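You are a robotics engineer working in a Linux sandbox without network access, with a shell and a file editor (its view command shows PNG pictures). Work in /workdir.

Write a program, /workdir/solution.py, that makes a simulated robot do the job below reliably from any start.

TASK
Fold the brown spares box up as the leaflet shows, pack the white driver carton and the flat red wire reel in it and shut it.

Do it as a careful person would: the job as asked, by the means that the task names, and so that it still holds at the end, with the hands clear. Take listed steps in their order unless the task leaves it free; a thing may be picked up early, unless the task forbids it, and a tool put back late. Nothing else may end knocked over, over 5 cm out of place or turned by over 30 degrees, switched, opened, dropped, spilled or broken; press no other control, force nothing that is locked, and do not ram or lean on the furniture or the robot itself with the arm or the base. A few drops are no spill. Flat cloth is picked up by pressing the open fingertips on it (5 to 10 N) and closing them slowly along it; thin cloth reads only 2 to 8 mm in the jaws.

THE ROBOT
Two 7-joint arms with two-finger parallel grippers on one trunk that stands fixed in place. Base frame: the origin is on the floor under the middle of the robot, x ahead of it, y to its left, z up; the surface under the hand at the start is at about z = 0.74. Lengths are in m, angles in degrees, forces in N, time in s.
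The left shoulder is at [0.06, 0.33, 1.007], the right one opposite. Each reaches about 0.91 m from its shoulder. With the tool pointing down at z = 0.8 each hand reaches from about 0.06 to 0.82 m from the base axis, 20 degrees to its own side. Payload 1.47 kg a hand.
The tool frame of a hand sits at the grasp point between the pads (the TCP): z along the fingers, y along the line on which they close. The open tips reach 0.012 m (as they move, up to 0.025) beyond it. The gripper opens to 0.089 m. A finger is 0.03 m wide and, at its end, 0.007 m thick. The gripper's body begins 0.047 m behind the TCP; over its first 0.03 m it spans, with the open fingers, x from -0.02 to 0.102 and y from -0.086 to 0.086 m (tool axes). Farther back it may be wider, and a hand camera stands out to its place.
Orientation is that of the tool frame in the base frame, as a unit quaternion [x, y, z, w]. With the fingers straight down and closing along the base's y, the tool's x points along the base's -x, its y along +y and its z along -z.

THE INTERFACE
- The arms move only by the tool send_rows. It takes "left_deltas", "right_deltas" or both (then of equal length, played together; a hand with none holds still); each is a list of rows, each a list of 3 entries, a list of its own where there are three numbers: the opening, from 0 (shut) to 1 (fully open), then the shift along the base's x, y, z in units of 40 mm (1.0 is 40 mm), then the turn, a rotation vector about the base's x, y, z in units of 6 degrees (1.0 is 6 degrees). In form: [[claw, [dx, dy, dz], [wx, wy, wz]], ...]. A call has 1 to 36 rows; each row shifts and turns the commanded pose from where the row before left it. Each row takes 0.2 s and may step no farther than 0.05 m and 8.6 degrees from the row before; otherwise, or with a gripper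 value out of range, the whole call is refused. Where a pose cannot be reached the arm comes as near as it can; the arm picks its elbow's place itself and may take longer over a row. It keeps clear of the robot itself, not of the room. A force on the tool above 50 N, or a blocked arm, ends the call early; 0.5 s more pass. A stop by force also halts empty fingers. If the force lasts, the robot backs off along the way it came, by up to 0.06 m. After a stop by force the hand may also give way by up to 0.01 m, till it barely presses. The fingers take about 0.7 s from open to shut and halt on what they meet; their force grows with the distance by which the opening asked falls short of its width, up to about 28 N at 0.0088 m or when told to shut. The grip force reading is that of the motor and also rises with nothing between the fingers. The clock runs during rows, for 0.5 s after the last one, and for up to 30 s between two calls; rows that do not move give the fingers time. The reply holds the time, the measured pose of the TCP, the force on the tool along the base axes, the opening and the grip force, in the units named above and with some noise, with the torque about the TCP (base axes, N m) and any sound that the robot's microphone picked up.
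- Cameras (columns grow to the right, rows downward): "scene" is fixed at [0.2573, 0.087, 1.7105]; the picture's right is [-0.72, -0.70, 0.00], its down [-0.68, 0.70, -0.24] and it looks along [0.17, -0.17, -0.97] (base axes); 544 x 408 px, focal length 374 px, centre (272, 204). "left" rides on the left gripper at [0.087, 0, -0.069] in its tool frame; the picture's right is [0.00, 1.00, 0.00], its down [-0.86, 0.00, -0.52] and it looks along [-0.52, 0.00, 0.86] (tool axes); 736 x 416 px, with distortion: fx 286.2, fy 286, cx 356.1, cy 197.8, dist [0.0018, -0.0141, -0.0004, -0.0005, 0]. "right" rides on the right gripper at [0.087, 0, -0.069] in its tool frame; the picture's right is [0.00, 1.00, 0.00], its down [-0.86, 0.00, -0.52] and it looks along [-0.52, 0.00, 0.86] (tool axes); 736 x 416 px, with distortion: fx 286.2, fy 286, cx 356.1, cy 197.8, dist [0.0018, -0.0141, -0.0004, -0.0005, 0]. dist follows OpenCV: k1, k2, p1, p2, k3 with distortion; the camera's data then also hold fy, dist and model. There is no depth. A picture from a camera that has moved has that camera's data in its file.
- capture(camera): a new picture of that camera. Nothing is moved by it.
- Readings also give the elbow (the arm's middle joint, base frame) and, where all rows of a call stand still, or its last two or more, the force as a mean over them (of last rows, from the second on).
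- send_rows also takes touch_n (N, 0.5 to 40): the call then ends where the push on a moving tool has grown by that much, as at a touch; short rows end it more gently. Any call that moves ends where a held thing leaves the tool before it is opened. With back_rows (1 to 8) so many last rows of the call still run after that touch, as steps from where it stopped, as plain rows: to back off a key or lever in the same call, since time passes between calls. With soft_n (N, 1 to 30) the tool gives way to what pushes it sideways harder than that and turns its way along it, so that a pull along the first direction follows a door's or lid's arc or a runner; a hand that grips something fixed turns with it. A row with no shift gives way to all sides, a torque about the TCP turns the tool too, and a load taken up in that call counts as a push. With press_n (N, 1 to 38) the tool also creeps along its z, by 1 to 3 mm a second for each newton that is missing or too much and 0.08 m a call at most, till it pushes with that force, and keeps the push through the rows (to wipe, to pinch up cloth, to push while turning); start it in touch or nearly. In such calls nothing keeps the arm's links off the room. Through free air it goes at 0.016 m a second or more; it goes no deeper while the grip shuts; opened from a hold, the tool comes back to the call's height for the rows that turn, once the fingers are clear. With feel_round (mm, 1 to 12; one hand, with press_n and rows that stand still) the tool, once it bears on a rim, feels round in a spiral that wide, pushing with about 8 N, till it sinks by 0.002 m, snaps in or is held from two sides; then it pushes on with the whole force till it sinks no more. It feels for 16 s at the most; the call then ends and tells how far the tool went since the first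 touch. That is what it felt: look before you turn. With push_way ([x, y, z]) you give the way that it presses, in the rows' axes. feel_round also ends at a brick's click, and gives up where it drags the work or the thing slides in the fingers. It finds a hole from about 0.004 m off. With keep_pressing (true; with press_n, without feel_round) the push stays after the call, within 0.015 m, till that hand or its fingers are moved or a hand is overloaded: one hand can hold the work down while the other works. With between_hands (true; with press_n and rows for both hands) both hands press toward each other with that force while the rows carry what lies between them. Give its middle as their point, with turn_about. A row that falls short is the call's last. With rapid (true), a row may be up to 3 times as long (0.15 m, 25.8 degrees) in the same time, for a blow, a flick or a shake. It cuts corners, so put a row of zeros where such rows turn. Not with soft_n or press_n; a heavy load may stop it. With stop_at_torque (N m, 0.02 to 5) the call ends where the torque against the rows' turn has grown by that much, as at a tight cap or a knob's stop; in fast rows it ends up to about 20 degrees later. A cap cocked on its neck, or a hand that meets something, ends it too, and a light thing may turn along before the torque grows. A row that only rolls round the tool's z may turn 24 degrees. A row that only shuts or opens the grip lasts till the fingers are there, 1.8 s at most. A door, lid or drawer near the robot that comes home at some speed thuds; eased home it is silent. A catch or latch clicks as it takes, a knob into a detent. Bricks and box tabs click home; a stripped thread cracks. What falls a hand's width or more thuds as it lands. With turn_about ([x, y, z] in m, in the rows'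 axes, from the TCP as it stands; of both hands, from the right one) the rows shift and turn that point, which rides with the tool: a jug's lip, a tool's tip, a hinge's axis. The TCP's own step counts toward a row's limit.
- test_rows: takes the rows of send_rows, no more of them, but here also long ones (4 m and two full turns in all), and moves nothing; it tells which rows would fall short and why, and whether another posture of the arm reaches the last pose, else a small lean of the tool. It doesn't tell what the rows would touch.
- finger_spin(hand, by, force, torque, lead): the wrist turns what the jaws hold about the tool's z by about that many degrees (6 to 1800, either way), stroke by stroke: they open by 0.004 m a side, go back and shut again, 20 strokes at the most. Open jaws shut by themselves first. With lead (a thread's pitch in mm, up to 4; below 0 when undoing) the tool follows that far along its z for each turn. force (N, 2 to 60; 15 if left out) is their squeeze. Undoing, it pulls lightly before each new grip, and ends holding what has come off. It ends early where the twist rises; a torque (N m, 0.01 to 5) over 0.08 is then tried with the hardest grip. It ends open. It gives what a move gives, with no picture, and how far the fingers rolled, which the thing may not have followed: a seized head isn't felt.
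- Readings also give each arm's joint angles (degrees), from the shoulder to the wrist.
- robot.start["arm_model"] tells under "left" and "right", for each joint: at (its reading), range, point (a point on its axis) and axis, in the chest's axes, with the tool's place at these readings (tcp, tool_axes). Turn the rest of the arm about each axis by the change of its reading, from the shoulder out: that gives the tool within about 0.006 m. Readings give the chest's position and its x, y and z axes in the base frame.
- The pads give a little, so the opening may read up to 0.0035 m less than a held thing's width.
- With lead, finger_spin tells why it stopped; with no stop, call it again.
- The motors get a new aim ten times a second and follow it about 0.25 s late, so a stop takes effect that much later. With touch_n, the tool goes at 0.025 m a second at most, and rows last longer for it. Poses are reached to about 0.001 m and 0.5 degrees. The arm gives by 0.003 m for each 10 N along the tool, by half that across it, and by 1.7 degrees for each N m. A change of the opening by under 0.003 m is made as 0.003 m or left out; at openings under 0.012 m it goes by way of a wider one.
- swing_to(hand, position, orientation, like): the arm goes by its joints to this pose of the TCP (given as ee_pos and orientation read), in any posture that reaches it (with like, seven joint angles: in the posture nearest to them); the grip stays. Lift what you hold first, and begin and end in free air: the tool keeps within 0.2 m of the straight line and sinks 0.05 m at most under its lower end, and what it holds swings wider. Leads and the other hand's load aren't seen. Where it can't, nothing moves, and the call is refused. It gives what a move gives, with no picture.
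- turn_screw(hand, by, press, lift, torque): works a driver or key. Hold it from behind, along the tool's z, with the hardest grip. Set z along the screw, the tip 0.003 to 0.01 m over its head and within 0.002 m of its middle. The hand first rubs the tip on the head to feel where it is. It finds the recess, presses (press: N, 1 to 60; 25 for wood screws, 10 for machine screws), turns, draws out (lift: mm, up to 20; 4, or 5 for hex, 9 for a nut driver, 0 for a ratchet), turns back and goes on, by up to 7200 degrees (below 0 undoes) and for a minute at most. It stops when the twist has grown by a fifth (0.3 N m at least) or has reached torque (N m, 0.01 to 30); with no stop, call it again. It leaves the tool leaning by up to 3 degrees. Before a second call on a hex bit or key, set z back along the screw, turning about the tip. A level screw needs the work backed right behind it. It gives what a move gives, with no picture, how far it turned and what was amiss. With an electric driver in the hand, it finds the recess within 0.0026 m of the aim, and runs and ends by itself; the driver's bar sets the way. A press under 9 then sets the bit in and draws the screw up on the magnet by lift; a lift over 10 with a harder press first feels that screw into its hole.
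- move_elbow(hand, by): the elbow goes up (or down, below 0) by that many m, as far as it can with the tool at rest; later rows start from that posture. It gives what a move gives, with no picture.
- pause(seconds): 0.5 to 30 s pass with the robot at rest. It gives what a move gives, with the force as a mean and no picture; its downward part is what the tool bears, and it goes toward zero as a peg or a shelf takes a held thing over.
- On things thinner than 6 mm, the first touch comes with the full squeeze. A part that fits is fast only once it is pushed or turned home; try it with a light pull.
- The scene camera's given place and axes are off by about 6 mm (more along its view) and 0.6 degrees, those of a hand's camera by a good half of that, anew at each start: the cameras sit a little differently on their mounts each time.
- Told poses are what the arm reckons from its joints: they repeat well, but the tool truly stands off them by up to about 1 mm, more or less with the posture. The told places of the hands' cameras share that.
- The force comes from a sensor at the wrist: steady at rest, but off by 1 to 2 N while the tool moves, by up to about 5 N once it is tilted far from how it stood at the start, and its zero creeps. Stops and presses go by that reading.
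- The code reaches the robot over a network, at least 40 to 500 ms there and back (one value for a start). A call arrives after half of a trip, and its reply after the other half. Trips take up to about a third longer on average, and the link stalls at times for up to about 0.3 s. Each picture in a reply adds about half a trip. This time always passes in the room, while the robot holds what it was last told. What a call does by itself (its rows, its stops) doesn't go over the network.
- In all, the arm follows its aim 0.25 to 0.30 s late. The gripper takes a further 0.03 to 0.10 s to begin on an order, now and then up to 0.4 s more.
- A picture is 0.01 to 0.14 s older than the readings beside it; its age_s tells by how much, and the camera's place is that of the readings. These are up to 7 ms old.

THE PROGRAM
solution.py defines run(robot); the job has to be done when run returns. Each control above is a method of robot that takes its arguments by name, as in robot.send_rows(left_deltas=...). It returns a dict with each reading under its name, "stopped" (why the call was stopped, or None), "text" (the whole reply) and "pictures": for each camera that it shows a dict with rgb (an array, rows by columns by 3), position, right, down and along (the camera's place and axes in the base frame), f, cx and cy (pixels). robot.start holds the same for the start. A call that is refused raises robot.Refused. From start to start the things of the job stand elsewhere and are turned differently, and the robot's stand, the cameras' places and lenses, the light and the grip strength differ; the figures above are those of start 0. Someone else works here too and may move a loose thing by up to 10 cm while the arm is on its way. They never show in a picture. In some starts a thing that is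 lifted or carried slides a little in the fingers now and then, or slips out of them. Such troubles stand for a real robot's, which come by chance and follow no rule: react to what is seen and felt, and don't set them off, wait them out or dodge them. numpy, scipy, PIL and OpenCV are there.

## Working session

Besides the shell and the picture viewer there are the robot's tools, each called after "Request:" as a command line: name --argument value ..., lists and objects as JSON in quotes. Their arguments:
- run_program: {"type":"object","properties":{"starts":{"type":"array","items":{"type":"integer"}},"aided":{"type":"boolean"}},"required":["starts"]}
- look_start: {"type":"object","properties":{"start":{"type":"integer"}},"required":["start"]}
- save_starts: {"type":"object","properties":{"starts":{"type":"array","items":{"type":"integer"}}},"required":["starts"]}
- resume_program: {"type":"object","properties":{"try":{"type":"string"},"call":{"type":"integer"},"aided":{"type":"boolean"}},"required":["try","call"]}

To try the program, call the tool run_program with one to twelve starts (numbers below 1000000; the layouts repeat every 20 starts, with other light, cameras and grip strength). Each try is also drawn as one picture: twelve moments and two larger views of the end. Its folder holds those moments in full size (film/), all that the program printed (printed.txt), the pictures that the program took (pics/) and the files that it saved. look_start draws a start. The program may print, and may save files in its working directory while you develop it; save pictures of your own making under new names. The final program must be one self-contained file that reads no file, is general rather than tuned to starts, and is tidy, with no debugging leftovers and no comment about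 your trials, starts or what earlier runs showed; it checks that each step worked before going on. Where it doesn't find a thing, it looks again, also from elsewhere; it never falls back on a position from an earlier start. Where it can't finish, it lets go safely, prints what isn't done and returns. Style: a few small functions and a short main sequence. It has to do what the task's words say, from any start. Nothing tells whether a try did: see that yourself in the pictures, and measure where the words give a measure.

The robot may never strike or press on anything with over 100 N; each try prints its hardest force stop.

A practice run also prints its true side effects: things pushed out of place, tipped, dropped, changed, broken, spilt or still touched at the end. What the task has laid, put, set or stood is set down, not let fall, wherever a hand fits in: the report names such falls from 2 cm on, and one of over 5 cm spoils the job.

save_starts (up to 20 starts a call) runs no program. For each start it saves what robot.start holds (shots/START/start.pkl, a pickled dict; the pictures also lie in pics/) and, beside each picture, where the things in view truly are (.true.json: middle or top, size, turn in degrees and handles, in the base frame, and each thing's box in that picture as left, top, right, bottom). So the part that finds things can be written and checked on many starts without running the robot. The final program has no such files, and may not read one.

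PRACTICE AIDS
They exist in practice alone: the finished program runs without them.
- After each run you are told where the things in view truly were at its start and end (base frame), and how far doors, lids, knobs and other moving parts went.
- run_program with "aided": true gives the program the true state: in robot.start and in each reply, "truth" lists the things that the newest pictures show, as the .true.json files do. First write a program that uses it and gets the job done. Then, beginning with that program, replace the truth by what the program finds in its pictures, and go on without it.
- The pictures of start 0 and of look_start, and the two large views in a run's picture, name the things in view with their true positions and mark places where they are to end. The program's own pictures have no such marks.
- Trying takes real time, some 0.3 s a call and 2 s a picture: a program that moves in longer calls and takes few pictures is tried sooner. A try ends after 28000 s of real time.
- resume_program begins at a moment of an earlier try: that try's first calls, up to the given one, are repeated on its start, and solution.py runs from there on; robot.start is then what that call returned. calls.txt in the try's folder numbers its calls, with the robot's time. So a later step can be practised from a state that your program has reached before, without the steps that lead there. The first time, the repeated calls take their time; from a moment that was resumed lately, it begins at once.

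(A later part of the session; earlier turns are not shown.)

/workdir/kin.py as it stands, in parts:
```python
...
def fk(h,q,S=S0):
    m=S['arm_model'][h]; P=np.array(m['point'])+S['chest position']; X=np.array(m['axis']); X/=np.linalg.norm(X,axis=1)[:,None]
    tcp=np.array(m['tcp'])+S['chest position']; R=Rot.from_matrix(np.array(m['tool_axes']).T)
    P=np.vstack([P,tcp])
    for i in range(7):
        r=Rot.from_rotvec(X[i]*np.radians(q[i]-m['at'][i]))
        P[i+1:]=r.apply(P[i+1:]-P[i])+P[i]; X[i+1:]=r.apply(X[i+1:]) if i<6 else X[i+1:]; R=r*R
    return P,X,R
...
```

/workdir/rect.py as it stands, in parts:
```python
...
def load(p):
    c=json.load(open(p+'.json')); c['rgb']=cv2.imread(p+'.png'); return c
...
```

Request:
run_program --starts '[214,315,417,518,607,711]' --aided true

```text
start 214: the program ran to its end; ended at 1111 s after 549 calls; force stops 0; side effects: none; picture: runs/070_start214/film.png
truly, at the start (base frame, m): brown spares box middle [0.413, -0.205, 0.741], turned 162.0 degrees; white driver carton middle [0.363, 0.183, 0.748], turned -96.0 degrees; brown spares box inside top [0.412, -0.207, 0.743], turned 162.0 degrees; flat red wire reel middle [0.469, 0.17, 0.748], turned -57.0 degrees; brown spares box back wall middle [0.381, -0.304, 0.741], turned to -0.0 degrees (shut 90.0, open 0.0); brown spares box front wall middle [0.444, -0.106, 0.741], turned to -0.0 degrees (shut 90.0, open 0.0); brown spares box left side middle [0.526, -0.241, 0.741], turned to -0.0 degrees (shut 90.0, open 0.0); brown spares box right side middle [0.299, -0.169, 0.741], turned to -0.0 degrees (shut 90.0, open 0.0); brown spares box wall top middle [0.454, -0.076, 0.741], turned to -0.0 degrees (shut 90.0, open 0.0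); brown spares box left back ear middle [0.495, -0.339, 0.741], turned to 0.0 degrees (shut 90.0, open 0.0); brown spares box left front ear middle [0.557, -0.144, 0.741], turned to -0.0 degrees (shut 90.0, open 0.0); brown spares box right back ear middle [0.268, -0.267, 0.741], turned to 0.0 degrees (shut 90.0, open 0.0); brown spares box right front ear middle [0.33, -0.071, 0.741], turned to -0.0 degrees (shut 90.0, open 0.0); brown spares box inner wall middle [0.463, -0.047, 0.741], turned to -0.0 degrees (shut 90.0, open 0.0); box leaflet middle [0.692, -0.173, 0.873], turned -85.0 degrees; blue workshop t-shirt middle [0.578, 0.358, 0.784], its own corners (two of the hem, then the upper outer ends) [[0.672, 0.366, 0.744], [0.568, 0.339, 0.742], [0.658, 0.487, 0.752], [0.647, 0.298, 0.741]], the middle of its top edge [0.467, 0.39, 0.744], 12% lying open
truly, at the end (base frame, m): brown spares box middle [0.406, 0.102, 0.741], turned 180.0 degrees; brown spares box wall top middle [0.407, 0.176, 0.797], turned to 89.1 degrees (shut 90.0, open 0.0); brown spares box lid middle [0.406, 0.095, 0.797], turned to 92.3 degrees (shut 90.0, open 0.0); brown spares box lid flap middle [0.407, 0.167, 0.774], turned to 87.5 degrees (shut 90.0, open 0.0); brown spares box inner wall middle [0.407, 0.172, 0.77], turned to 90.2 degrees (shut 90.0, open 0.0); brown spares box front wall middle [0.407, 0.179, 0.769], turned to 89.5 degrees (shut 90.0, open 0.0); brown spares box right lid wing middle [0.319, 0.099, 0.776], turned to 88.0 degrees (shut 90.0, open 0.0); brown spares box left lid wing middle [0.494, 0.098, 0.776], turned to 88.0 degrees (shut 90.0, open 0.0); brown spares box right side middle [0.315, 0.103, 0.769], turned to 89.3 degrees (shut 90.0, open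 0.0); brown spares box left side middle [0.498, 0.102, 0.769], turned to 89.3 degrees (shut 90.0, open 0.0); brown spares box back wall middle [0.406, 0.024, 0.769], turned to 87.7 degrees (shut 90.0, open 0.0); brown spares box left back ear middle [0.469, 0.028, 0.769], turned to 89.5 degrees (shut 90.0, open 0.0); blue workshop t-shirt middle [0.578, 0.358, 0.783], its own corners (two of the hem, then the upper outer ends) [[0.672, 0.366, 0.744], [0.568, 0.339, 0.742], [0.658, 0.487, 0.752], [0.647, 0.298, 0.741]], the middle of its top edge [0.467, 0.39, 0.744], 12% lying open; box leaflet middle [0.692, -0.173, 0.873], turned -85.0 degrees
truly, parts that move: brown spares box back wall turns from 90 (shut) to 0 (open) degrees: -0 at the start, -0.4 to 90.5 on the way, 87.7 at the end; brown spares box front wall turns from 90 (shut) to 0 (open) degrees: -0 at the start, -0 to 91.1 on the way, 89.5 at the end; brown spares box left side turns from 90 (shut) to 0 (open) degrees: -0 at the start, -0 to 141.7 on the way, 89.3 at the end; brown spares box right side turns from 90 (shut) to 0 (open) degrees: -0 at the start, -0 to 137.4 on the way, 89.3 at the end; brown spares box wall top turns from 90 (shut) to 0 (open) degrees: -0 at the start, -0 to 113.1 on the way, 89.1 at the end; brown spares box left back ear turns from 90 (shut) to 0 (open) degrees: 0 at the start, -14.5 to 160.3 on the way, 89.5 at the end; brown spares box left front ear turns from 90 (shut) to 0 (open) degrees: -0 at the start, -14.5 to 160 on the way, 89.6 at the end; brown spares box right back ear turns from 90 (shut) to 0 (open) degrees: 0 at the start, -5.7 to 161.8 on the way, 89.5 at the end

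start 315: the program ran to its end; ended at 1042 s after 568 calls; force stops 0; side effects: none; picture: runs/070_start315/film.png
truly, at the start (base frame, m): brown spares box middle [0.404, -0.036, 0.741], turned 178.0 degrees; white driver carton middle [0.33, 0.243, 0.748], turned -169.0 degrees; brown spares box inside top [0.404, -0.038, 0.743], turned 178.0 degrees; flat red wire reel middle [0.469, 0.222, 0.748], turned -81.0 degrees; brown spares box left side middle [0.523, -0.04, 0.741], turned to -0.0 degrees (shut 90.0, open 0.0); brown spares box back wall middle [0.401, -0.14, 0.741], turned to -0.0 degrees (shut 90.0, open 0.0); brown spares box left back ear middle [0.52, -0.143, 0.741], turned to 0.0 degrees (shut 90.0, open 0.0); box leaflet middle [0.68, -0.031, 0.873], turned -95.0 degrees; brown spares box front wall middle [0.408, 0.068, 0.741], turned to -0.0 degrees (shut 90.0, open 0.0); brown spares box left front ear middle [0.527, 0.062, 0.741], turned to -0.0 degrees (shut 90.0, open 0.0); brown spares box wall top middle [0.409, 0.099, 0.741], turned to -0.0 degrees (shut 90.0, open 0.0); brown spares box right side middle [0.285, -0.032, 0.741], turned to -0.0 degrees (shut 90.0, open 0.0); brown spares box lid middle [0.398, -0.239, 0.741], turned to 0.0 degrees (shut 90.0, open 0.0); brown spares box left lid wing middle [0.505, -0.246, 0.741], turned to 0.0 degrees (shut 90.0, open 0.0); brown spares box right back ear middle [0.282, -0.135, 0.741], turned to 0.0 degrees (shut 90.0, open 0.0); brown spares box inner wall middle [0.41, 0.129, 0.741], turned to -0.0 degrees (shut 90.0, open 0.0)
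truly, at the end (base frame, m): brown spares box middle [0.398, 0.099, 0.741], turned -179.0 degrees; brown spares box wall top middle [0.397, 0.172, 0.797], turned to 88.5 degrees (shut 90.0, open 0.0); brown spares box lid middle [0.399, 0.092, 0.796], turned to 92.8 degrees (shut 90.0, open 0.0); brown spares box lid flap middle [0.397, 0.164, 0.772], turned to 87.0 degrees (shut 90.0, open 0.0); brown spares box inner wall middle [0.397, 0.168, 0.77], turned to 90.8 degrees (shut 90.0, open 0.0); brown spares box front wall middle [0.397, 0.175, 0.769], turned to 89.5 degrees (shut 90.0, open 0.0); brown spares box right lid wing middle [0.311, 0.093, 0.775], turned to 88.1 degrees (shut 90.0, open 0.0); brown spares box left lid wing middle [0.486, 0.097, 0.775], turned to 88.1 degrees (shut 90.0, open 0.0); brown spares box right side middle [0.307, 0.096, 0.769], turned to 89.4 degrees (shut 90.0, open 0.0); brown spares box left side middle [0.49, 0.101, 0.769], turned to 89.4 degrees (shut 90.0, open 0.0); brown spares box back wall middle [0.4, 0.021, 0.769], turned to 87.7 degrees (shut 90.0, open 0.0); brown spares box left back ear middle [0.463, 0.027, 0.769], turned to 89.5 degrees (shut 90.0, open 0.0); box leaflet middle [0.681, -0.031, 0.873], turned -95.0 degrees; blue workshop t-shirt middle [0.578, 0.408, 0.784], its own corners (two of the hem, then the upper outer ends) [[0.672, 0.416, 0.744], [0.568, 0.389, 0.742], [0.658, 0.537, 0.752], [0.647, 0.348, 0.741]], the middle of its top edge [0.467, 0.44, 0.744], 12% lying open
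truly, parts that move: brown spares box left side turns from 90 (shut) to 0 (open) degrees: -0 at the start, -0 to 141.1 on the way, 89.4 at the end; brown spares box back wall turns from 90 (shut) to 0 (open) degrees: -0 at the start, -0.1 to 90.5 on the way, 87.7 at the end; brown spares box left back ear turns from 90 (shut) to 0 (open) degrees: 0 at the start, -13.1 to 160.7 on the way, 89.5 at the end; brown spares box front wall turns from 90 (shut) to 0 (open) degrees: -0 at the start, -0 to 91.3 on the way, 89.5 at the end; brown spares box left front ear turns from 90 (shut) to 0 (open) degrees: -0 at the start, -13.2 to 160.8 on the way, 89.6 at the end; brown spares box wall top turns from 90 (shut) to 0 (open) degrees: -0 at the start, -0 to 112.4 on the way, 88.5 at the end; brown spares box right side turns from 90 (shut) to 0 (open) degrees: -0 at the start, -0 to 138.1 on the way, 89.4 at the end; brown spares box lid turns from 90 (shut) to 0 (open) degrees: 0 at the start, -0.2 to 92.8 on the way, 92.8 at the end

start 417: the program ran to its end; ended at 1244 s after 576 calls; force stops 1, the hardest at 50 N; side effects: none; picture: runs/070_start417/film.png
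truly, at the start (base frame, m): brown spares box middle [0.452, -0.237, 0.741], turned 169.0 degrees; white driver carton middle [0.363, 0.065, 0.748], turned 68.0 degrees; brown spares box inside top [0.451, -0.238, 0.743], turned 169.0 degrees; flat red wire reel middle [0.462, 0.123, 0.748], turned -73.0 degrees; brown spares box back wall middle [0.431, -0.339, 0.741], turned to -0.0 degrees (shut 90.0, open 0.0); brown spares box lid middle [0.411, -0.436, 0.741], turned to 0.0 degrees (shut 90.0, open 0.0); brown spares box left back ear middle [0.548, -0.361, 0.741], turned to 0.0 degrees (shut 90.0, open 0.0); brown spares box right back ear middle [0.315, -0.314, 0.741], turned to 0.0 degrees (shut 90.0, open 0.0); brown spares box left side middle [0.569, -0.26, 0.741], turned to -0.0 degrees (shut 90.0, open 0.0); brown spares box left lid wing middle [0.517, -0.461, 0.741], turned to 0.0 degrees (shut 90.0, open 0.0); brown spares box right side middle [0.335, -0.213, 0.741], turned to 0.0 degrees (shut 90.0, open 0.0); brown spares box right lid wing middle [0.305, -0.418, 0.741], turned to 0.0 degrees (shut 90.0, open 0.0); blue workshop t-shirt middle [0.628, 0.308, 0.784], its own corners (two of the hem, then the upper outer ends) [[0.722, 0.316, 0.744], [0.618, 0.289, 0.742], [0.708, 0.437, 0.752], [0.697, 0.248, 0.741]], the middle of its top edge [0.517, 0.34, 0.744], 12% lying open; brown spares box inner wall middle [0.485, -0.075, 0.741], turned to -0.0 degrees (shut 90.0, open 0.0); brown spares box front wall middle [0.473, -0.135, 0.741], turned to -0.0 degrees (shut 90.0, open 0.0); brown spares box lid flap middle [0.393, -0.529, 0.741], turned to 0.0 degrees (shut 90.0, open 0.0)
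truly, at the end (base frame, m): brown spares box middle [0.439, 0.082, 0.741], turned 179.0 degrees; brown spares box wall top middle [0.44, 0.155, 0.797], turned to 89.2 degrees (shut 90.0, open 0.0); brown spares box lid middle [0.439, 0.075, 0.795], turned to 93.1 degrees (shut 90.0, open 0.0); brown spares box lid flap middle [0.44, 0.147, 0.771], turned to 86.7 degrees (shut 90.0, open 0.0); brown spares box inner wall middle [0.44, 0.151, 0.77], turned to 90.1 degrees (shut 90.0, open 0.0); brown spares box front wall middle [0.44, 0.158, 0.769], turned to 89.5 degrees (shut 90.0, open 0.0); brown spares box right lid wing middle [0.351, 0.079, 0.774], turned to 88.1 degrees (shut 90.0, open 0.0); brown spares box left lid wing middle [0.527, 0.076, 0.774], turned to 88.1 degrees (shut 90.0, open 0.0); brown spares box right side middle [0.347, 0.083, 0.769], turned to 89.4 degrees (shut 90.0, open 0.0); brown spares box left side middle [0.531, 0.08, 0.769], turned to 89.4 degrees (shut 90.0, open 0.0); brown spares box back wall middle [0.438, 0.004, 0.769], turned to 87.8 degrees (shut 90.0, open 0.0); blue workshop t-shirt middle [0.628, 0.307, 0.783], its own corners (two of the hem, then the upper outer ends) [[0.722, 0.316, 0.744], [0.618, 0.289, 0.742], [0.708, 0.437, 0.752], [0.697, 0.248, 0.741]], the middle of its top edge [0.517, 0.34, 0.744], 12% lying open; box leaflet middle [0.719, -0.223, 0.873], turned -90.0 degrees
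truly, parts that move: brown spares box back wall turns from 90 (shut) to 0 (open) degrees: -0 at the start, -0.4 to 90.5 on the way, 87.8 at the end; brown spares box lid turns from 90 (shut) to 0 (open) degrees: 0 at the start, -0.2 to 93.1 on the way, 93.1 at the end; brown spares box left back ear turns from 90 (shut) to 0 (open) degrees: 0 at the start, -14.5 to 161.6 on the way, 89.5 at the end; brown spares box right back ear turns from 90 (shut) to 0 (open) degrees: 0 at the start, -7.1 to 161.2 on the way, 89.5 at the end; brown spares box left side turns from 90 (shut) to 0 (open) degrees: -0 at the start, -0 to 141.7 on the way, 89.4 at the end; brown spares box left lid wing turns from 90 (shut) to 0 (open) degrees: 0 at the start, 0 to 164.2 on the way, 88.1 at the end; brown spares box right side turns from 90 (shut) to 0 (open) degrees: 0 at the start, 0 to 138.2 on the way, 89.4 at the end; brown spares box right lid wing turns from 90 (shut) to 0 (open) degrees: 0 at the start, 0 to 160.7 on the way, 88.1 at the end

start 518: the program ran to its end; ended at 730 s after 365 calls; force stops 0; side effects: none; picture: runs/070_start518/film.png
truly, at the start (base frame, m): brown spares box middle [0.41, -0.123, 0.741], turned -169.0 degrees; white driver carton middle [0.347, 0.224, 0.748], turned 172.0 degrees; brown spares box inside top [0.41, -0.124, 0.743], turned -169.0 degrees; flat red wire reel middle [0.437, 0.189, 0.748], turned -99.0 degrees; brown spares box front wall middle [0.39, -0.02, 0.741], turned to -0.0 degrees (shut 90.0, open 0.0); brown spares box wall top middle [0.384, 0.01, 0.741], turned to -0.0 degrees (shut 90.0, open 0.0); brown spares box right side middle [0.293, -0.146, 0.741], turned to -0.0 degrees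 (shut 90.0, open 0.0); brown spares box right front ear middle [0.273, -0.045, 0.741], turned to -0.0 degrees (shut 90.0, open 0.0); brown spares box inner wall middle [0.378, 0.04, 0.741], turned to -0.0 degrees (shut 90.0, open 0.0); blue workshop t-shirt middle [0.578, 0.407, 0.784], its own corners (two of the hem, then the upper outer ends) [[0.672, 0.416, 0.744], [0.568, 0.388, 0.742], [0.659, 0.536, 0.752], [0.647, 0.348, 0.741]], the middle of its top edge [0.468, 0.44, 0.744], 12% lying open; brown spares box back wall middle [0.43, -0.225, 0.741], turned to -0.0 degrees (shut 90.0, open 0.0); brown spares box left side middle [0.527, -0.1, 0.741], turned to -0.0 degrees (shut 90.0, open 0.0); brown spares box left front ear middle [0.507, 0.001, 0.741], turned to -0.0 degrees (shut 90.0, open 0.0); brown spares box right back ear middle [0.313, -0.246, 0.741], turned to 0.0 degrees (shut 90.0, open 0.0); brown spares box left back ear middle [0.546, -0.201, 0.741], turned to 0.0 degrees (shut 90.0, open 0.0); box leaflet middle [0.681, 0.011, 0.873], turned -85.0 degrees
truly, at the end (base frame, m): brown spares box middle [0.39, 0.074, 0.741], turned 180.0 degrees; white driver carton middle [0.318, 0.305, 0.748], turned 180.0 degrees; brown spares box inside top [0.39, 0.072, 0.743], turned 180.0 degrees; flat red wire reel middle [0.318, 0.421, 0.748], turned -82.0 degrees; brown spares box lid flap middle [0.389, -0.222, 0.751], turned to 25.2 degrees (shut 90.0, open 0.0); brown spares box wall top middle [0.391, 0.147, 0.797], turned to 88.6 degrees (shut 90.0, open 0.0); brown spares box left front ear middle [0.453, 0.147, 0.769], turned to 89.6 degrees (shut 90.0, open 0.0); brown spares box front wall middle [0.391, 0.151, 0.769], turned to 89.5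 degrees (shut 90.0, open 0.0); brown spares box inner wall middle [0.391, 0.144, 0.77], turned to 90.7 degrees (shut 90.0, open 0.0); brown spares box right front ear middle [0.328, 0.148, 0.769], turned to 89.6 degrees (shut 90.0, open 0.0); brown spares box lid middle [0.39, -0.129, 0.741], turned to -0.0 degrees (shut 90.0, open 0.0); brown spares box left side middle [0.482, 0.074, 0.769], turned to 89.2 degrees (shut 90.0, open 0.0); brown spares box right lid wing middle [0.282, -0.132, 0.742], turned to 0.3 degrees (shut 90.0, open 0.0); brown spares box left lid wing middle [0.498, -0.133, 0.742], turned to 0.3 degrees (shut 90.0, open 0.0); brown spares box right side middle [0.298, 0.074, 0.769], turned to 89.2 degrees (shut 90.0, open 0.0); brown spares box left back ear middle [0.453, -0.002, 0.769], turned to 84.6 degrees (shut 90.0, open 0.0)
truly, parts that move: brown spares box front wall turns from 90 (shut) to 0 (open) degrees: -0 at the start, -0 to 90.9 on the way, 89.5 at the end; brown spares box wall top turns from 90 (shut) to 0 (open) degrees: -0 at the start, -0 to 112.1 on the way, 88.6 at the end; brown spares box right side turns from 90 (shut) to 0 (open) degrees: -0 at the start, -0 to 138 on the way, 89.2 at the end; brown spares box right front ear turns from 90 (shut) to 0 (open) degrees: -0 at the start, -6.8 to 159.5 on the way, 89.6 at the end; brown spares box inner wall turns from 90 (shut) to 0 (open) degrees: -0 at the start, -7.8 to 108.7 on the way, 90.7 at the end; brown spares box back wall turns from 90 (shut) to 0 (open) degrees: -0 at the start, -0.1 to 0.2 on the way, 0 at the end; brown spares box left side turns from 90 (shut) to 0 (open) degrees: -0 at the start, -0 to 142.8 on the way, 89.2 at the end; brown spares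 box left front ear turns from 90 (shut) to 0 (open) degrees: -0 at the start, -18.4 to 161.5 on the way, 89.6 at the end

start 607: the program ran to its end; ended at 1239 s after 553 calls; force stops 0; side effects: none; picture: runs/070_start607/film.png
truly, at the start (base frame, m): brown spares box middle [0.408, -0.169, 0.741], turned 164.0 degrees; white driver carton middle [0.329, 0.162, 0.748], turned 166.0 degrees; brown spares box inside top [0.408, -0.171, 0.743], turned 164.0 degrees; flat red wire reel middle [0.417, 0.16, 0.748], turned -88.0 degrees; blue workshop t-shirt middle [0.578, 0.358, 0.784], its own corners (two of the hem, then the upper outer ends) [[0.672, 0.366, 0.744], [0.568, 0.339, 0.742], [0.658, 0.487, 0.752], [0.647, 0.298, 0.741]], the middle of its top edge [0.467, 0.39, 0.744], 12% lying open; brown spares box back wall middle [0.38, -0.27, 0.741], turned to -0.0 degrees (shut 90.0, open 0.0); brown spares box left side middle [0.523, -0.202, 0.741], turned to -0.0 degrees (shut 90.0, open 0.0); brown spares box front wall middle [0.437, -0.069, 0.741], turned to -0.0 degrees (shut 90.0, open 0.0); brown spares box left back ear middle [0.494, -0.301, 0.741], turned to 0.0 degrees (shut 90.0, open 0.0); brown spares box right side middle [0.294, -0.137, 0.741], turned to -0.0 degrees (shut 90.0, open 0.0); brown spares box wall top middle [0.445, -0.039, 0.741], turned to -0.0 degrees (shut 90.0, open 0.0); brown spares box left front ear middle [0.551, -0.104, 0.741], turned to -0.0 degrees (shut 90.0, open 0.0); brown spares box inner wall middle [0.454, -0.01, 0.741], turned to -0.0 degrees (shut 90.0, open 0.0); box leaflet middle [0.675, -0.111, 0.873], turned -87.0 degrees; brown spares box right back ear middle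 [0.266, -0.235, 0.741], turned to 0.0 degrees (shut 90.0, open 0.0); brown spares box right front ear middle [0.322, -0.038, 0.741], turned to -0.0 degrees (shut 90.0, open 0.0)
truly, at the end (base frame, m): brown spares box middle [0.378, 0.096, 0.741], turned -179.0 degrees; brown spares box wall top middle [0.377, 0.17, 0.797], turned to 88.7 degrees (shut 90.0, open 0.0); brown spares box lid middle [0.378, 0.089, 0.796], turned to 92.8 degrees (shut 90.0, open 0.0); brown spares box lid flap middle [0.377, 0.162, 0.772], turned to 87.0 degrees (shut 90.0, open 0.0); brown spares box inner wall middle [0.377, 0.166, 0.77], turned to 90.5 degrees (shut 90.0, open 0.0); brown spares box front wall middle [0.377, 0.173, 0.769], turned to 89.5 degrees (shut 90.0, open 0.0); brown spares box left lid wing middle [0.465, 0.093, 0.775], turned to 88.1 degrees (shut 90.0, open 0.0); brown spares box left side middle [0.469, 0.097, 0.769], turned to 89.4 degrees (shut 90.0, open 0.0); brown spares box right side middle [0.286, 0.095, 0.769], turned to 89.4 degrees (shut 90.0, open 0.0); brown spares box back wall middle [0.378, 0.019, 0.769], turned to 87.7 degrees (shut 90.0, open 0.0); brown spares box left back ear middle [0.441, 0.023, 0.769], turned to 89.5 degrees (shut 90.0, open 0.0); blue workshop t-shirt middle [0.578, 0.358, 0.784], its own corners (two of the hem, then the upper outer ends) [[0.672, 0.366, 0.744], [0.568, 0.339, 0.742], [0.658, 0.487, 0.752], [0.647, 0.298, 0.741]], the middle of its top edge [0.467, 0.39, 0.744], 12% lying open; box leaflet middle [0.68, -0.111, 0.873], turned -87.0 degrees
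truly, parts that move: brown spares box back wall turns from 90 (shut) to 0 (open) degrees: -0 at the start, -0.1 to 90.5 on the way, 87.7 at the end; brown spares box left side turns from 90 (shut) to 0 (open) degrees: -0 at the start, -0 to 141.6 on the way, 89.4 at the end; brown spares box front wall turns from 90 (shut) to 0 (open) degrees: -0 at the start, -0 to 90.8 on the way, 89.5 at the end; brown spares box left back ear turns from 90 (shut) to 0 (open) degrees: 0 at the start, -14.3 to 159.6 on the way, 89.5 at the end; brown spares box right side turns from 90 (shut) to 0 (open) degrees: -0 at the start, -0 to 141.3 on the way, 89.4 at the end; brown spares box wall top turns from 90 (shut) to 0 (open) degrees: -0 at the start, -0 to 113.9 on the way, 88.7 at the end; brown spares box left front ear turns from 90 (shut) to 0 (open) degrees: -0 at the start, -14.4 to 161 on the way, 89.6 at the end; brown spares box inner wall turns from 90 (shut) to 0 (open) degrees: -0 at the start, -8.7 to 110.7 on the way, 90.5 at the end

start 711: the program ran to its end; ended at 1221 s after 575 calls; force stops 1, the hardest at 50 N; side effects: none; picture: runs/070_start711/film.png
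truly, at the start (base frame, m): brown spares box middle [0.402, -0.114, 0.741], turned 155.0 degrees; white driver carton middle [0.301, 0.177, 0.748], turned -15.0 degrees; brown spares box inside top [0.401, -0.116, 0.743], turned 155.0 degrees; flat red wire reel middle [0.415, 0.142, 0.748], turned -90.0 degrees; brown spares box left back ear middle [0.466, -0.258, 0.741], turned to 0.0 degrees (shut 90.0, open 0.0); box leaflet middle [0.669, -0.181, 0.873], turned -96.0 degrees; brown spares box left side middle [0.51, -0.165, 0.741], turned to -0.0 degrees (shut 90.0, open 0.0); brown spares box left lid wing middle [0.411, -0.347, 0.741], turned to 0.0 degrees (shut 90.0, open 0.0); brown spares box back wall middle [0.357, -0.208, 0.741], turned to -0.0 degrees (shut 90.0, open 0.0); brown spares box lid middle [0.315, -0.298, 0.741], turned to 0.0 degrees (shut 90.0, open 0.0); brown spares box left front ear middle [0.553, -0.072, 0.741], turned to -0.0 degrees (shut 90.0, open 0.0); brown spares box front wall middle [0.446, -0.02, 0.741], turned to -0.0 degrees (shut 90.0, open 0.0); brown spares box lid flap middle [0.275, -0.383, 0.741], turned to 0.0 degrees (shut 90.0, open 0.0); brown spares box right back ear middle [0.25, -0.156, 0.741], turned to 0.0 degrees (shut 90.0, open 0.0); brown spares box right lid wing middle [0.216, -0.255, 0.741], turned to 0.0 degrees (shut 90.0, open 0.0); brown spares box wall top middle [0.46, 0.008, 0.741], turned to -0.0 degrees (shut 90.0, open 0.0)
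truly, at the end (base frame, m): brown spares box middle [0.403, 0.1, 0.741], turned -180.0 degrees; brown spares box wall top middle [0.403, 0.174, 0.797], turned to 89.2 degrees (shut 90.0, open 0.0); brown spares box lid middle [0.404, 0.093, 0.796], turned to 92.7 degrees (shut 90.0, open 0.0); brown spares box lid flap middle [0.403, 0.165, 0.772], turned to 87.0 degrees (shut 90.0, open 0.0); brown spares box inner wall middle [0.403, 0.17, 0.769], turned to 90.1 degrees (shut 90.0, open 0.0); brown spares box front wall middle [0.403, 0.177, 0.769], turned to 89.5 degrees (shut 90.0, open 0.0); brown spares box right lid wing middle [0.316, 0.095, 0.775], turned to 88.1 degrees (shut 90.0, open 0.0); brown spares box left lid wing middle [0.491, 0.097, 0.775], turned to 88.1 degrees (shut 90.0, open 0.0); brown spares box right side middle [0.312, 0.099, 0.769], turned to 89.3 degrees (shut 90.0, open 0.0); brown spares box left side middle [0.495, 0.101, 0.769], turned to 89.3 degrees (shut 90.0, open 0.0); brown spares box back wall middle [0.404, 0.022, 0.769], turned to 87.7 degrees (shut 90.0, open 0.0); brown spares box left back ear middle [0.466, 0.027, 0.769], turned to 89.5 degrees (shut 90.0, open 0.0); box leaflet middle [0.672, -0.182, 0.873], turned -96.0 degrees; blue workshop t-shirt middle [0.578, 0.357, 0.783], its own corners (two of the hem, then the upper outer ends) [[0.672, 0.366, 0.744], [0.568, 0.339, 0.742], [0.658, 0.487, 0.752], [0.647, 0.298, 0.741]], the middle of its top edge [0.467, 0.39, 0.744], 12% lying open
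truly, parts that move: brown spares box left back ear turns from 90 (shut) to 0 (open) degrees: 0 at the start, -13.8 to 160.8 on the way, 89.5 at the end; brown spares box left side turns from 90 (shut) to 0 (open) degrees: -0 at the start, -0 to 141.4 on the way, 89.3 at the end; brown spares box left lid wing turns from 90 (shut) to 0 (open) degrees: 0 at the start, 0 to 165.7 on the way, 88.1 at the end; brown spares box back wall turns from 90 (shut) to 0 (open) degrees: -0 at the start, -0.5 to 90.5 on the way, 87.7 at the end; brown spares box lid turns from 90 (shut) to 0 (open) degrees: 0 at the start, -0.2 to 92.7 on the way, 92.7 at the end; brown spares box left front ear turns from 90 (shut) to 0 (open) degrees: -0 at the start, -13.9 to 161.2 on the way, 89.6 at the end; brown spares box front wall turns from 90 (shut) to 0 (open) degrees: -0 at the start, -0 to 90.9 on the way, 89.5 at the end; brown spares box lid flap turns from 90 (shut) to 0 (open) degrees: 0 at the start, 0 to 119 on the way, 87 at the end
```

```bash
cd /workdir && ./sm 070; ./lg 070_start518 . 900 | sed -n '/#STEP 9/,$p' | cut -c1-190 | head -90
```

```text
== 070_start214 0:0 1:40 2:105 3:139 4:158 5:191 6:208 7:240 8:278 9:303 10:344 11:367 12:453 13:469 14:507 
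* pry False
The box is folded, packed and shut.
== 070_start315 0:0 1:41 2:124 3:158 4:177 5:210 6:227 7:259 8:297 9:320 10:361 11:384 12:470 13:486 14:524 
67 carry<put l [403.3 316.5 24.8] F[ 0. 0. -0.1] g42.4 STOP the held thing left the tool; the commanded
311 grip<squeeze_inner_wall l [ 0.8 72.3 16.9] F[-0.5 0.3 -0.2] g22.4 <<left : row 1 (row 1: the arm can't take that pose from this posture; short by 0.0 m and 4.0 degree
* pry False
The box is folded, packed and shut.
== 070_start417 0:0 1:42 2:107 3:141 4:160 5:193 5:223 6:248 7:280 8:318 9:342 10:383 11:407 12:478 13:495 14:533 
121 shot<look MOVED leaflet [ 2. -1. 0.]
141 shot<look MOVED leaflet [ 5. -1. 0.]
205 fold_ear<fold_back_ears r [-51.9 -82.7 15.6] F[ 0.7 -0.1 1.9] g0.0 STOP the force on the tool passed its limit at 50
Trying again: the right arm ran into something.
The box is folded, packed and shut.
== 070_start518 0:0 1:40 2:105 3:139 4:158 5:191 6:208 7:240 8:278 9:301 10:342 
* pry False
349 raise_lid<fold_back_wall r [ -0.7 -340.9 147.2] F[-1.1 1.1 -0.9] g0.0 STOP the arm was blocked (forearm on something ou
Trying again: the right arm ran into something.
Stopped: the right arm ran into something. Not done: fold back wall, fold wings, right box, pack, shut lid.
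== 070_start607 0:0 1:42 2:107 3:153 4:172 5:205 6:222 7:254 8:292 9:322 10:363 11:386 12:457 13:473 14:511 
141 shot<look MOVED leaflet [5. 0. 0.]
313 grip<squeeze_inner_wall l [ 0.2 71.9 14.8] F[ 0.4 -1.2 -0.9] g22.0 <<left : row 1 (row 1: the arm can't take that pose from this posture; short by 0.0 m and 3.0 degre
The box is folded, packed and shut.
== 070_start711 0:0 1:41 2:119 3:153 4:172 5:205 5:235 6:260 7:292 8:330 9:353 10:394 11:416 12:487 13:495 14:533 
153 shot<look MOVED leaflet [ 3. -1. 0.]
217 fold_ear<fold_back_ears r [-52. -84.6 14.5] F[ 1. -1.3 1.4] g0.0 STOP the force on the tool passed its limit at 50
Trying again: the right arm ran into something.
* pry False
401 raise_lid<fold_back_wall r [ -0.3 -350.6 146.7] F[-0.4 -0.6 -0.6] g0.0 q[ 52 -29 -58 148 13 50 -11] E-453
The box is folded, packed and shut.
#STEP 9 lift_flap 301
302 rise<lift_flap r [ -6.4 -27.7 11.8] F[-0.9 1.3 -1. ] g0.0
303 rise<lift_flap r [ 1.6 -21.9 109.4] F[-1. 1.5 -1. ] g0.0
304 lift_flap<attempt r [ 0.8 -250.3 149.7] F[ 0. -0.3 -0.9] g0.0
305 rise<hold_front_wall l [ 0.3 70.7 94.8] F[-0. 1.5 0.8] g0.0
306 rise<hold_front_wall l [ -0. 69.8 110.3] F[-0.1 1.4 1. ] g0.0
307 straddle<hold_front_wall l [ 0.4 73.5 75.6] F[-0.2 1.4 0.8] g43.5
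308 feel<lower l [ 0.8 73. 30.1] F[-0.2 1.6 0.7] g43.5
309 hold_front_wall<lift_flap l [-0.7 73.8 17.2] F[-0.2 1.5 0.8] g16.5
310 grip<hold_front_wall l [-0.7 73.8 17.4] F[-0.2 1.6 0.7] g9.5
311 lift_flap<attempt l [-0.3 72.9 17.8] F[-0.3 1. 0.5] g9.5
312 grip<hold_lid l [-0.4 72.7 18. ] F[-0.1 1.4 1.2] g30.5
313 rise<hold_down l [-0.6 72.8 32.7] F[-0.2 1.4 0.1] g30.5
314 rise<hold_down l [ -0.2 72.9 110.7] F[-0.3 1.4 0.6] g30.5
315 hold_down<hold_lid l [ -0.5 -165.5 69.2] F[-0.3 1.2 0.7] g0.0
316 feel<lower l [ -0.7 -165.2 14.8] F[-0.2 1.5 0.6] g0.0
317 feel<hold_down l [ -0.5 -165.3 5. ] F[-0.1 1.3 1.6] g0.0 STOP touch
318 hold_down<hold_lid l [ 1.3 -167.3 3.3] F[-8.2 8.7 29. ] g0.0
319 push<hold_down l [ 1.9 -168. 3.1] F[-8.6 10. 34.4] g0.0
320 rise<fold_panel r [ 5.7 -327.6 149.5] F[-0.7 -0.5 -0.9] g0.0
321 fold_panel<lift_flap r [ -0.4 -245.3 169.5] F[-0.6 -0.5 -1. ] g0.0
322 rise<look r [ 0. -245. 170.] F[-0.4 -0.2 -0.8] g0.0
323 shot<look r [ -0.4 -244.8 170.6] F[-0.3 -0.3 -0.9] g0.0
324 shot<look TRUE fw=90 iw=90.2 fs=89 ns=89 wt=89.1 box(390,77,0.0)
* fit_box (388.7,74.7,0.0) 781 
* fit_angle flap 1.5
* fit_box (388.7,74.7,0.0) 783 fl=2
325 fold_panel<lift_flap r [ 0.4 -342.3 119.7] F[-0.4 -0.4 -0.4] g0.0
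326 pry<fold_panel r [ -0.4 -341.4 24.7] F[-0.7 -0.4 -0.7] g0.0
327 feel<lower r [ 0. -342.3 6.8] F[-0.7 -0.4 -0.7] g0.0
328 feel<pry r [ -0.3 -342.4 0.2] F[-0.7 -0.4 -0.7] g0.0 STOP touch
329 pry<fold_panel r [ -0.3 -334.1 1.4] F[-0. -1.6 -1. ] g0.0 STOP touch
330 pry<fold_panel r [ -0. -334.1 0.3] F[ 0.2 -6.2 1.1] g0.0
331 push<pry r [ 0. -334.1 0.4] F[ -1. -10.8 2.4] g0.0
332 push<pry r [ -0. -319.1 35.7] F[-1.3 -8.1 2.7] g0.0
333 pry<fold_panel r [ -0.1 -342.1 27.8] F[-0.5 -0.2 -0.8] g0.0
* pry True
334 bend<fold_panel r [ 0.2 -342.9 16.5] F[-0.1 -0.3 -0.6] g0.0
335 bend<fold_panel r [ 0.1 -342.8 4.2] F[-0.2 -0.3 -0.8] g0.0
336 bend<fold_panel r [ -0.4 -315.2 25.1] F[-0.4 -5.5 1.4] g0.0
337 bend<fold_panel r [ -0.4 -342.6 112.1] F[-0.4 -0.4 -1.2] g0.0
338 rise<fold_panel r [ -0.5 -342.6 111.7] F[-0.4 -0.4 -1. ] g0.0
339 fold_panel<lift_flap r [ 0. -245.1 170.1] F[-0.3 -0.6 -0.7] g0.0
340 rise<look r [ -0.1 -245.6 169.9] F[-0.1 -0.3 -1. ] g0.0
341 shot<look r [ -0. -245.5 170. ] F[-0.4 -0.4 -0.6] g0.0
342 shot<look TRUE fw=90 iw=90.2 fs=89 fl=25 ns=89 wt=89.1 box(391,77,0.0)
* fit_box (389.5,74.6,0.0) 749 
* fit_angle flap 22.5
* fit_box (389.5,74.5,0.0) 750 fl=23
#STEP 10 fold_back_wall 342
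343 rise<hold_front_wall l [ -2.1 -155.9 8.8] F[0.4 1.3 0. ] g0.0
344 rise<hold_front_wall l [ 2.2 -163. 109.9] F[-0.3 1.4 0.1] g0.0
345 straddle<hold_front_wall l [-0.2 73.3 76.2] F[-0.3 1.8 0.6] g44.0
346 feel<lower l [-0.6 72.6 31.4] F[0. 1. 0.9] g44.0
347 hold_front_wall<fold_back_wall l [ 0.2 72.9 17. ] F[0.2 1.4 0.6] g16.5
348 grip<hold_front_wall l [ 0.2 72.8 17.3] F[0.4 1.2 0.6] g9.5
349 raise_lid<fold_back_wall r [ -0.7 -340.9 147.2] F[-1.1 1.1 -0.9] g0.0 STOP the arm was blocked (forearm on something ou
Trying again: the right arm ran into something.
350 grip<let_go r [ -0.7 -340.9 147.2] F[-1.1 1.3 -0.8] g0.0
351 rise<let_go r [ -0.2 -341.1 162.5] F[-0.9 1.2 -1.2] g0.0
352 rise<let_go r [ -1.7 -340.8 199.7] F[-1.1 1.3 -1. ] g0.0 q[ 27 -32 -34 148 16 59 -1] E-411
353 grip<let_go l [ 0.2 72.8 17.4] F[0.2 1.3 0.2] g29.3
354 rise<let_go l [-0.3 72.8 32.9] F[0.3 1.8 0.3] g29.3
355 rise<let_go l [ 0.1 72.9 199.4] F[0.3 1.8 0.1] g29.3
356 rise<survey l [ 0.4 72.6 215.3] F[-0.1 1.8 0.4] g29.3
357 rise<survey l [ 0. 73.2 299.4] F[-0.2 1.6 0.1] g29.3
358 swing<survey l [ 50.5 105. 309.2] F[-0.2 1.7 0.7] g29.3 q[ 29 -36 0 142 -19 48 38] E395
359 grip<survey l [ 50.3 104.9 309.7] F[-0.5 1.6 0.7] g0.0
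360 rise<survey r [ -1.2 -341.2 215. ] F[-1.1 1.3 -1.1] g0.0 q[ 26 -33 -33 146 16 61 0] E-411
361 rise<survey r [ -1. -340.4 262.1] F[-1.1 1.1 -1.2] g0.0 STOP the arm was blocked; the commanded pose is n
Stopped: the right arm ran into something. Not done: fold back wall, fold wings, right box, pack, shut lid.
362 grip<let_go r [ -1. -340.7 262.1] F[-1.3 1. -1.1] g0.0
363 rise<let_go r [ -1. -340.7 262.1] F[-1.1 1.1 -1. ] g0.0
364 grip<let_go l [ 50.3 105. 309.7] F[-0.1 1.5 0.6] g0.0
365 rise<let_go l [ 50.3 105. 309.7] F[-0.1 1.4 0.7] g0.0
```

```bash
cd /workdir && sed -n 349p runs/070_start518/calls.txt | cut -c1-600; sed -n 361p runs/070_start518/calls.txt | cut -c1-600; grep -E ' E-?[0-9]+' runs/070_start518/printed.txt | grep ' r \[' | cut -c1-200; ls runs/070_start518/pics runs/070_start518/film; grep '#STEP 10' runs/070_start518/printed.txt | cut -c1-300
```

```text
349 707.1 s send_rows
361 724.8 s send_rows
   5 swing<survey r [ 433.7 -180.5 321. ] F[-0.2 -2.5 -0.1] g88.7 q[ 29 -36 0 142 -19 48 38] E-395
   13 tuck_elbow<stand_by r [ 429.6 -329.9 228.9] F[ 0.2 0. -0.4] g0.0 q[ 27 -22 -23 132 -9 68 8] E-379
   47 swing<survey r [ 439.4 -179.9 310.6] F[-0.3 -2.4 -0.2] g0.0 q[ 29 -36 0 142 -19 48 38] E-395
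   55 tuck_elbow<stand_by r [ 430. -330.5 229.1] F[0. 0. 0.1] g0.0 q[ 27 -22 -23 132 -9 68 7] E-379
   100 swing<survey r [ 440.3 -180.2 310. ] F[-0.4 -2.2 -0.2] g0.0 q[ 29 -36 0 142 -19 49 38] E-394
   108 tuck_elbow<stand_by r [ 429.3 -329.9 230.5] F[0.1 0.3 0. ] g0.0 q[ 27 -22 -23 132 -9 68 8] E-380
   120 fold_panel<fold_near_side r [-166.8 19.2 120. ] F[-0.2 0.5 -0.2] g0.0 q[ 43 -36 2 163 1 53 33] E-422
   352 rise<let_go r [ -1.7 -340.8 199.7] F[-1.1 1.3 -1. ] g0.0 q[ 27 -32 -34 148 16 59 -1] E-411
   360 rise<survey r [ -1.2 -341.2 215. ] F[-1.1 1.3 -1.1] g0.0 q[ 26 -33 -33 146 16 61 0] E-411
runs/070_start518/film:
00_0s.png
01_26s.png
02_62s.png
03_85s.png
04_128s.png
05_161s.png
06_242s.png
07_303s.png
08_429s.png
09_530s.png
10_691s.png
11_730s.png

runs/070_start518/pics:
000_left.json
000_left.png
000_right.json
000_right.png
000_scene.json
000_scene.png
010_left.json
010_left.png
012_right.json
012_right.png
020_left.json
020_left.png
024_left.json
024_left.png
027_left.json
027_left.png
031_left.json
031_left.png
039_right.json
039_right.png
043_right.json
043_right.png
046_right.json
046_right.png
050_right.json
050_right.png
063_left.json
063_left.png
065_right.json
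065_right.png
074_left.json
074_left.png
092_left.json
092_left.png
097_left.json
097_left.png
115_left.json
115_left.png
127_left.json
127_left.png
129_right.json
129_right.png
145_right.json
145_right.png
169_right.json
169_right.png
178_right.json
178_right.png
190_right.json
190_right.png
205_right.json
205_right.png
228_right.json
228_right.png
237_right.json
237_right.png
247_right.json
247_right.png
267_left.json
267_left.png
279_left.json
279_left.png
287_left.json
287_left.png
315_left.json
315_left.png
372_right.json
372_right.png
390_right.json
390_right.png
#STEP 10 fold_back_wall 342 {"goal": [389.0, 0.0, 0.0], "box": [389.47613100578445, 74.48101628488578, 0.0128888650748231], "angles": {"near side": 90.0, "far side": 90.0, "far back ear": 77.93849121096207, "near back ear": 76.19576920585342, "far front ear": 88.44249968299242, "near front ear": 88.
```

View /workdir/runs/070_start518/film.png

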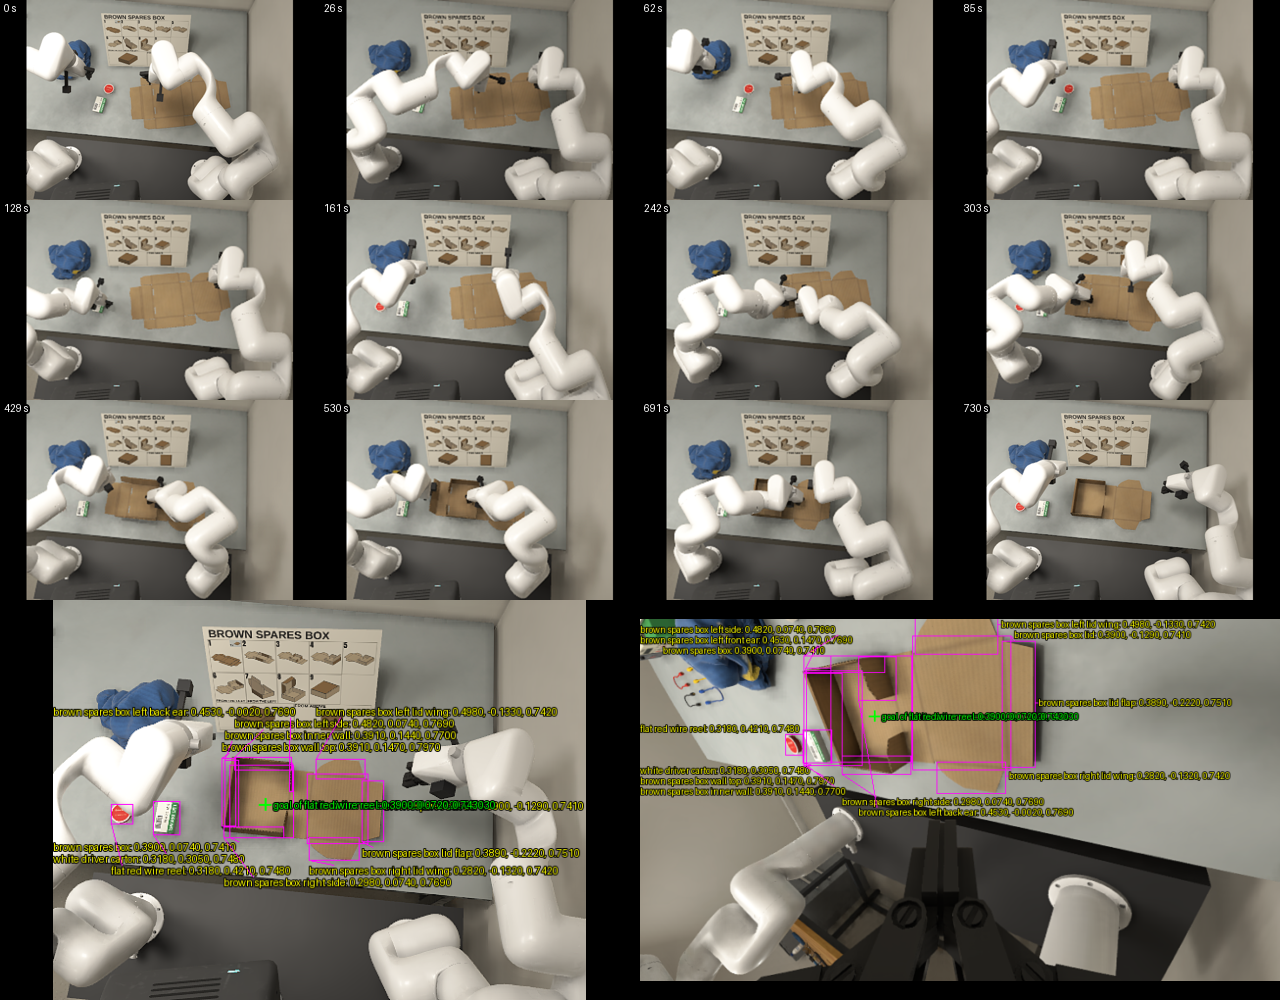

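```bash
cd /workdir && cat kin.py; ls shots | tr '\n' ' '; python3 - <<'E'
import pickle,glob,json
s=pickle.load(open('/workdir/shots/18/start.pkl','rb'))
print(s['arm_model']['right'])
for i in range(20):
    t={}
    for f in glob.glob(f'/workdir/shots/{i}/pics/*.true.json'):
        d=json.load(open(f)); d=d if isinstance(d,list) else d.get('things',d)
        for x in d: t[x['name']]=x
    print(i,[ (k[-7:],[round(c*1000) for c in v['centre'][:2]]) for k,v in t.items() if 'shirt' in k or 'leaflet' in k or k=='brown spares box'])
E
```

```text
import numpy as np, pickle
from scipy.spatial.transform import Rotation as Rot
S0=pickle.load(open('/workdir/shots/0/start.pkl','rb'))
def fk(h,q,S=S0):
    m=S['arm_model'][h]; P=np.array(m['point'])+S['chest position']; X=np.array(m['axis']); X/=np.linalg.norm(X,axis=1)[:,None]
    tcp=np.array(m['tcp'])+S['chest position']; R=Rot.from_matrix(np.array(m['tool_axes']).T)
    P=np.vstack([P,tcp])
    for i in range(7):
        r=Rot.from_rotvec(X[i]*np.radians(q[i]-m['at'][i]))
        P[i+1:]=r.apply(P[i+1:]-P[i])+P[i]; X[i+1:]=r.apply(X[i+1:]) if i<6 else X[i+1:]; R=r*R
    return P,X,R
def jac(h,q,at=None):
    P,X,R=fk(h,q); at=P[7] if at is None else at
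    return np.vstack([np.cross(X,at-P[:7]).T,X.T])
if __name__=='__main__':
    np.set_printoptions(precision=3,suppress=True,linewidth=200)
    for h in ('left','right'):
        P,X,R=fk(h,np.zeros(7)); print(h); print(np.c_[P[:7],X],P[7]); print(R.as_matrix())
0 1 10 11 12 13 14 15 16 17 18 19 2 3 4 5 6 7 8 9 {'at': [16.17, -1.64, 4.29, 116.6, 0.12, 65.03, -159.59], 'range': [[-175.0, 175.0], [-116.0, 118.0], [-175.0, 175.0], [-3.0, 181.0], [-175.0, 175.0], [-95.0, 178.0], [-175.0, 175.0]], 'point': [[0.06, -0.33, 0.0], [0.06, -0.33, 0.0], [0.052, -0.3323, 0.2929], [0.1011, -0.314, 0.2944], [0.4227, -0.1941, 0.22], [0.4227, -0.1941, 0.22], [0.4939, -0.1676, 0.123]], 'axis': [[0.0, 0.0, 1.0], [-0.2786, 0.9604, 0.0], [-0.0275, -0.008, 0.9996], [-0.3497, 0.9369, -0.0021], [0.8496, 0.3161, -0.4222], [-0.3488, 0.9372, -0.0002], [0.0001, -0.0002, -1.0]], 'slides': [False, False, False, False, False, False, False], 'tcp': [0.494, -0.1677, -0.0268], 'tool_axes': [[-1.0, -0.0001, -0.0001], [-0.0001, 1.0, -0.0002], [0.0001, -0.0002, -1.0]]}
0 [('res box', [463, -128]), ('t-shirt', [628, 308])]
1 [('res box', [452, -155]), ('t-shirt', [628, 308])]
2 [('res box', [468, -173]), ('t-shirt', [628, 358])]
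3 [('res box', [410, -131]), ('t-shirt', [578, 358])]
4 [('res box', [458, -166]), ('leaflet', [724, -130])]
5 [('res box', [400, -166]), ('t-shirt', [578, 358])]
6 [('res box', [413, -108])]
7 [('res box', [408, -169]), ('leaflet', [675, -111]), ('t-shirt', [578, 358])]
8 [('res box', [418, -163]), ('leaflet', [679, -114])]
9 [('res box', [452, -196])]
10 [('res box', [415, -68]), ('leaflet', [682, -64])]
11 [('res box', [402, -114]), ('t-shirt', [578, 358]), ('leaflet', [669, -181])]
12 [('res box', [456, -31]), ('t-shirt', [628, 407]), ('leaflet', [740, -61])]
13 [('res box', [410, -175])]
14 [('res box', [413, -205])]
15 [('res box', [404, -36]), ('leaflet', [680, -31])]
16 [('res box', [401, -145]), ('t-shirt', [578, 358]), ('leaflet', [666, -143])]
17 [('res box', [452, -237]), ('leaflet', [712, -221])]
18 [('res box', [410, -123]), ('leaflet', [681, 11])]
19 [('res box', [534, -297])]
```

```bash
cd /workdir && python3 - <<'E'
from kin import *
np.set_printoptions(precision=0,suppress=True,linewidth=200)
S=pickle.load(open('/workdir/shots/18/start.pkl','rb'))
for q in ([27,-32,-34,148,16,59,-1],[26,-33,-33,146,16,61,0],[52,-29,-58,148,13,50,-11],[38,-30,-48,153,15,52,-15],[63,-23,-69,141,17,50,-15],[43,-36,2,163,1,53,33],[41,-41,3,166,3,55,39]):
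    P,X,R=fk('right',q,S); print(q, (P[[2,3,4,6,7]]*1000).round().tolist())
E
grep -h -E ' E-4[2-9]' runs/06[38]*/printed.txt runs/070*/printed.txt | awk '{print $2, $NF}' | sort | uniq -c | sort -k2,2 -k3,3 | awk '{a[$2]=a[$2]" "$3} END{for(k in a)print k,a[k]}'
```

```text
[27, -32, -34, 148, 16, 59, -1] [[-78.0, -400.0, 1256.0], [-32.0, -410.0, 1279.0], [303.0, -394.0, 1176.0], [382.0, -358.0, 1089.0], [390.0, -281.0, 960.0]]
[26, -33, -33, 146, 16, 61, 0] [[-83.0, -400.0, 1253.0], [-38.0, -409.0, 1277.0], [303.0, -398.0, 1192.0], [384.0, -362.0, 1107.0], [394.0, -284.0, 979.0]]
[52, -29, -58, 148, 13, 50, -11] [[-28.0, -442.0, 1263.0], [22.0, -450.0, 1277.0], [333.0, -394.0, 1122.0], [408.0, -351.0, 1035.0], [409.0, -267.0, 911.0]]
[38, -30, -48, 153, 15, 52, -15] [[-56.0, -420.0, 1261.0], [-8.0, -432.0, 1278.0], [304.0, -400.0, 1120.0], [378.0, -363.0, 1029.0], [379.0, -280.0, 904.0]]
[63, -23, -69, 141, 17, 50, -15] [[8.0, -432.0, 1277.0], [59.0, -439.0, 1284.0], [369.0, -399.0, 1123.0], [444.0, -361.0, 1033.0], [448.0, -277.0, 909.0]]
[43, -36, 2, 163, 1, 53, 33] [[-66.0, -447.0, 1244.0], [-36.0, -417.0, 1275.0], [194.0, -194.0, 1131.0], [249.0, -142.0, 1034.0], [249.0, -143.0, 884.0]]
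[41, -41, 3, 166, 3, 55, 39] [[-85.0, -456.0, 1228.0], [-57.0, -428.0, 1263.0], [183.0, -209.0, 1129.0], [239.0, -158.0, 1032.0], [238.0, -157.0, 883.0]]
fold_back_wall<attempt  E-421 E-423
raise_lid<fold_back_wall  E-420 E-423 E-429 E-436 E-437 E-440 E-453 E-456 E-472
fold_panel<fold_near_side  E-422 E-431 E-436
rise<survey  E-420 E-443 E-444 E-446 E-448 E-451 E-456 E-458 E-459 E-462 E-469 E-472 E-477 E-479 E-480
```

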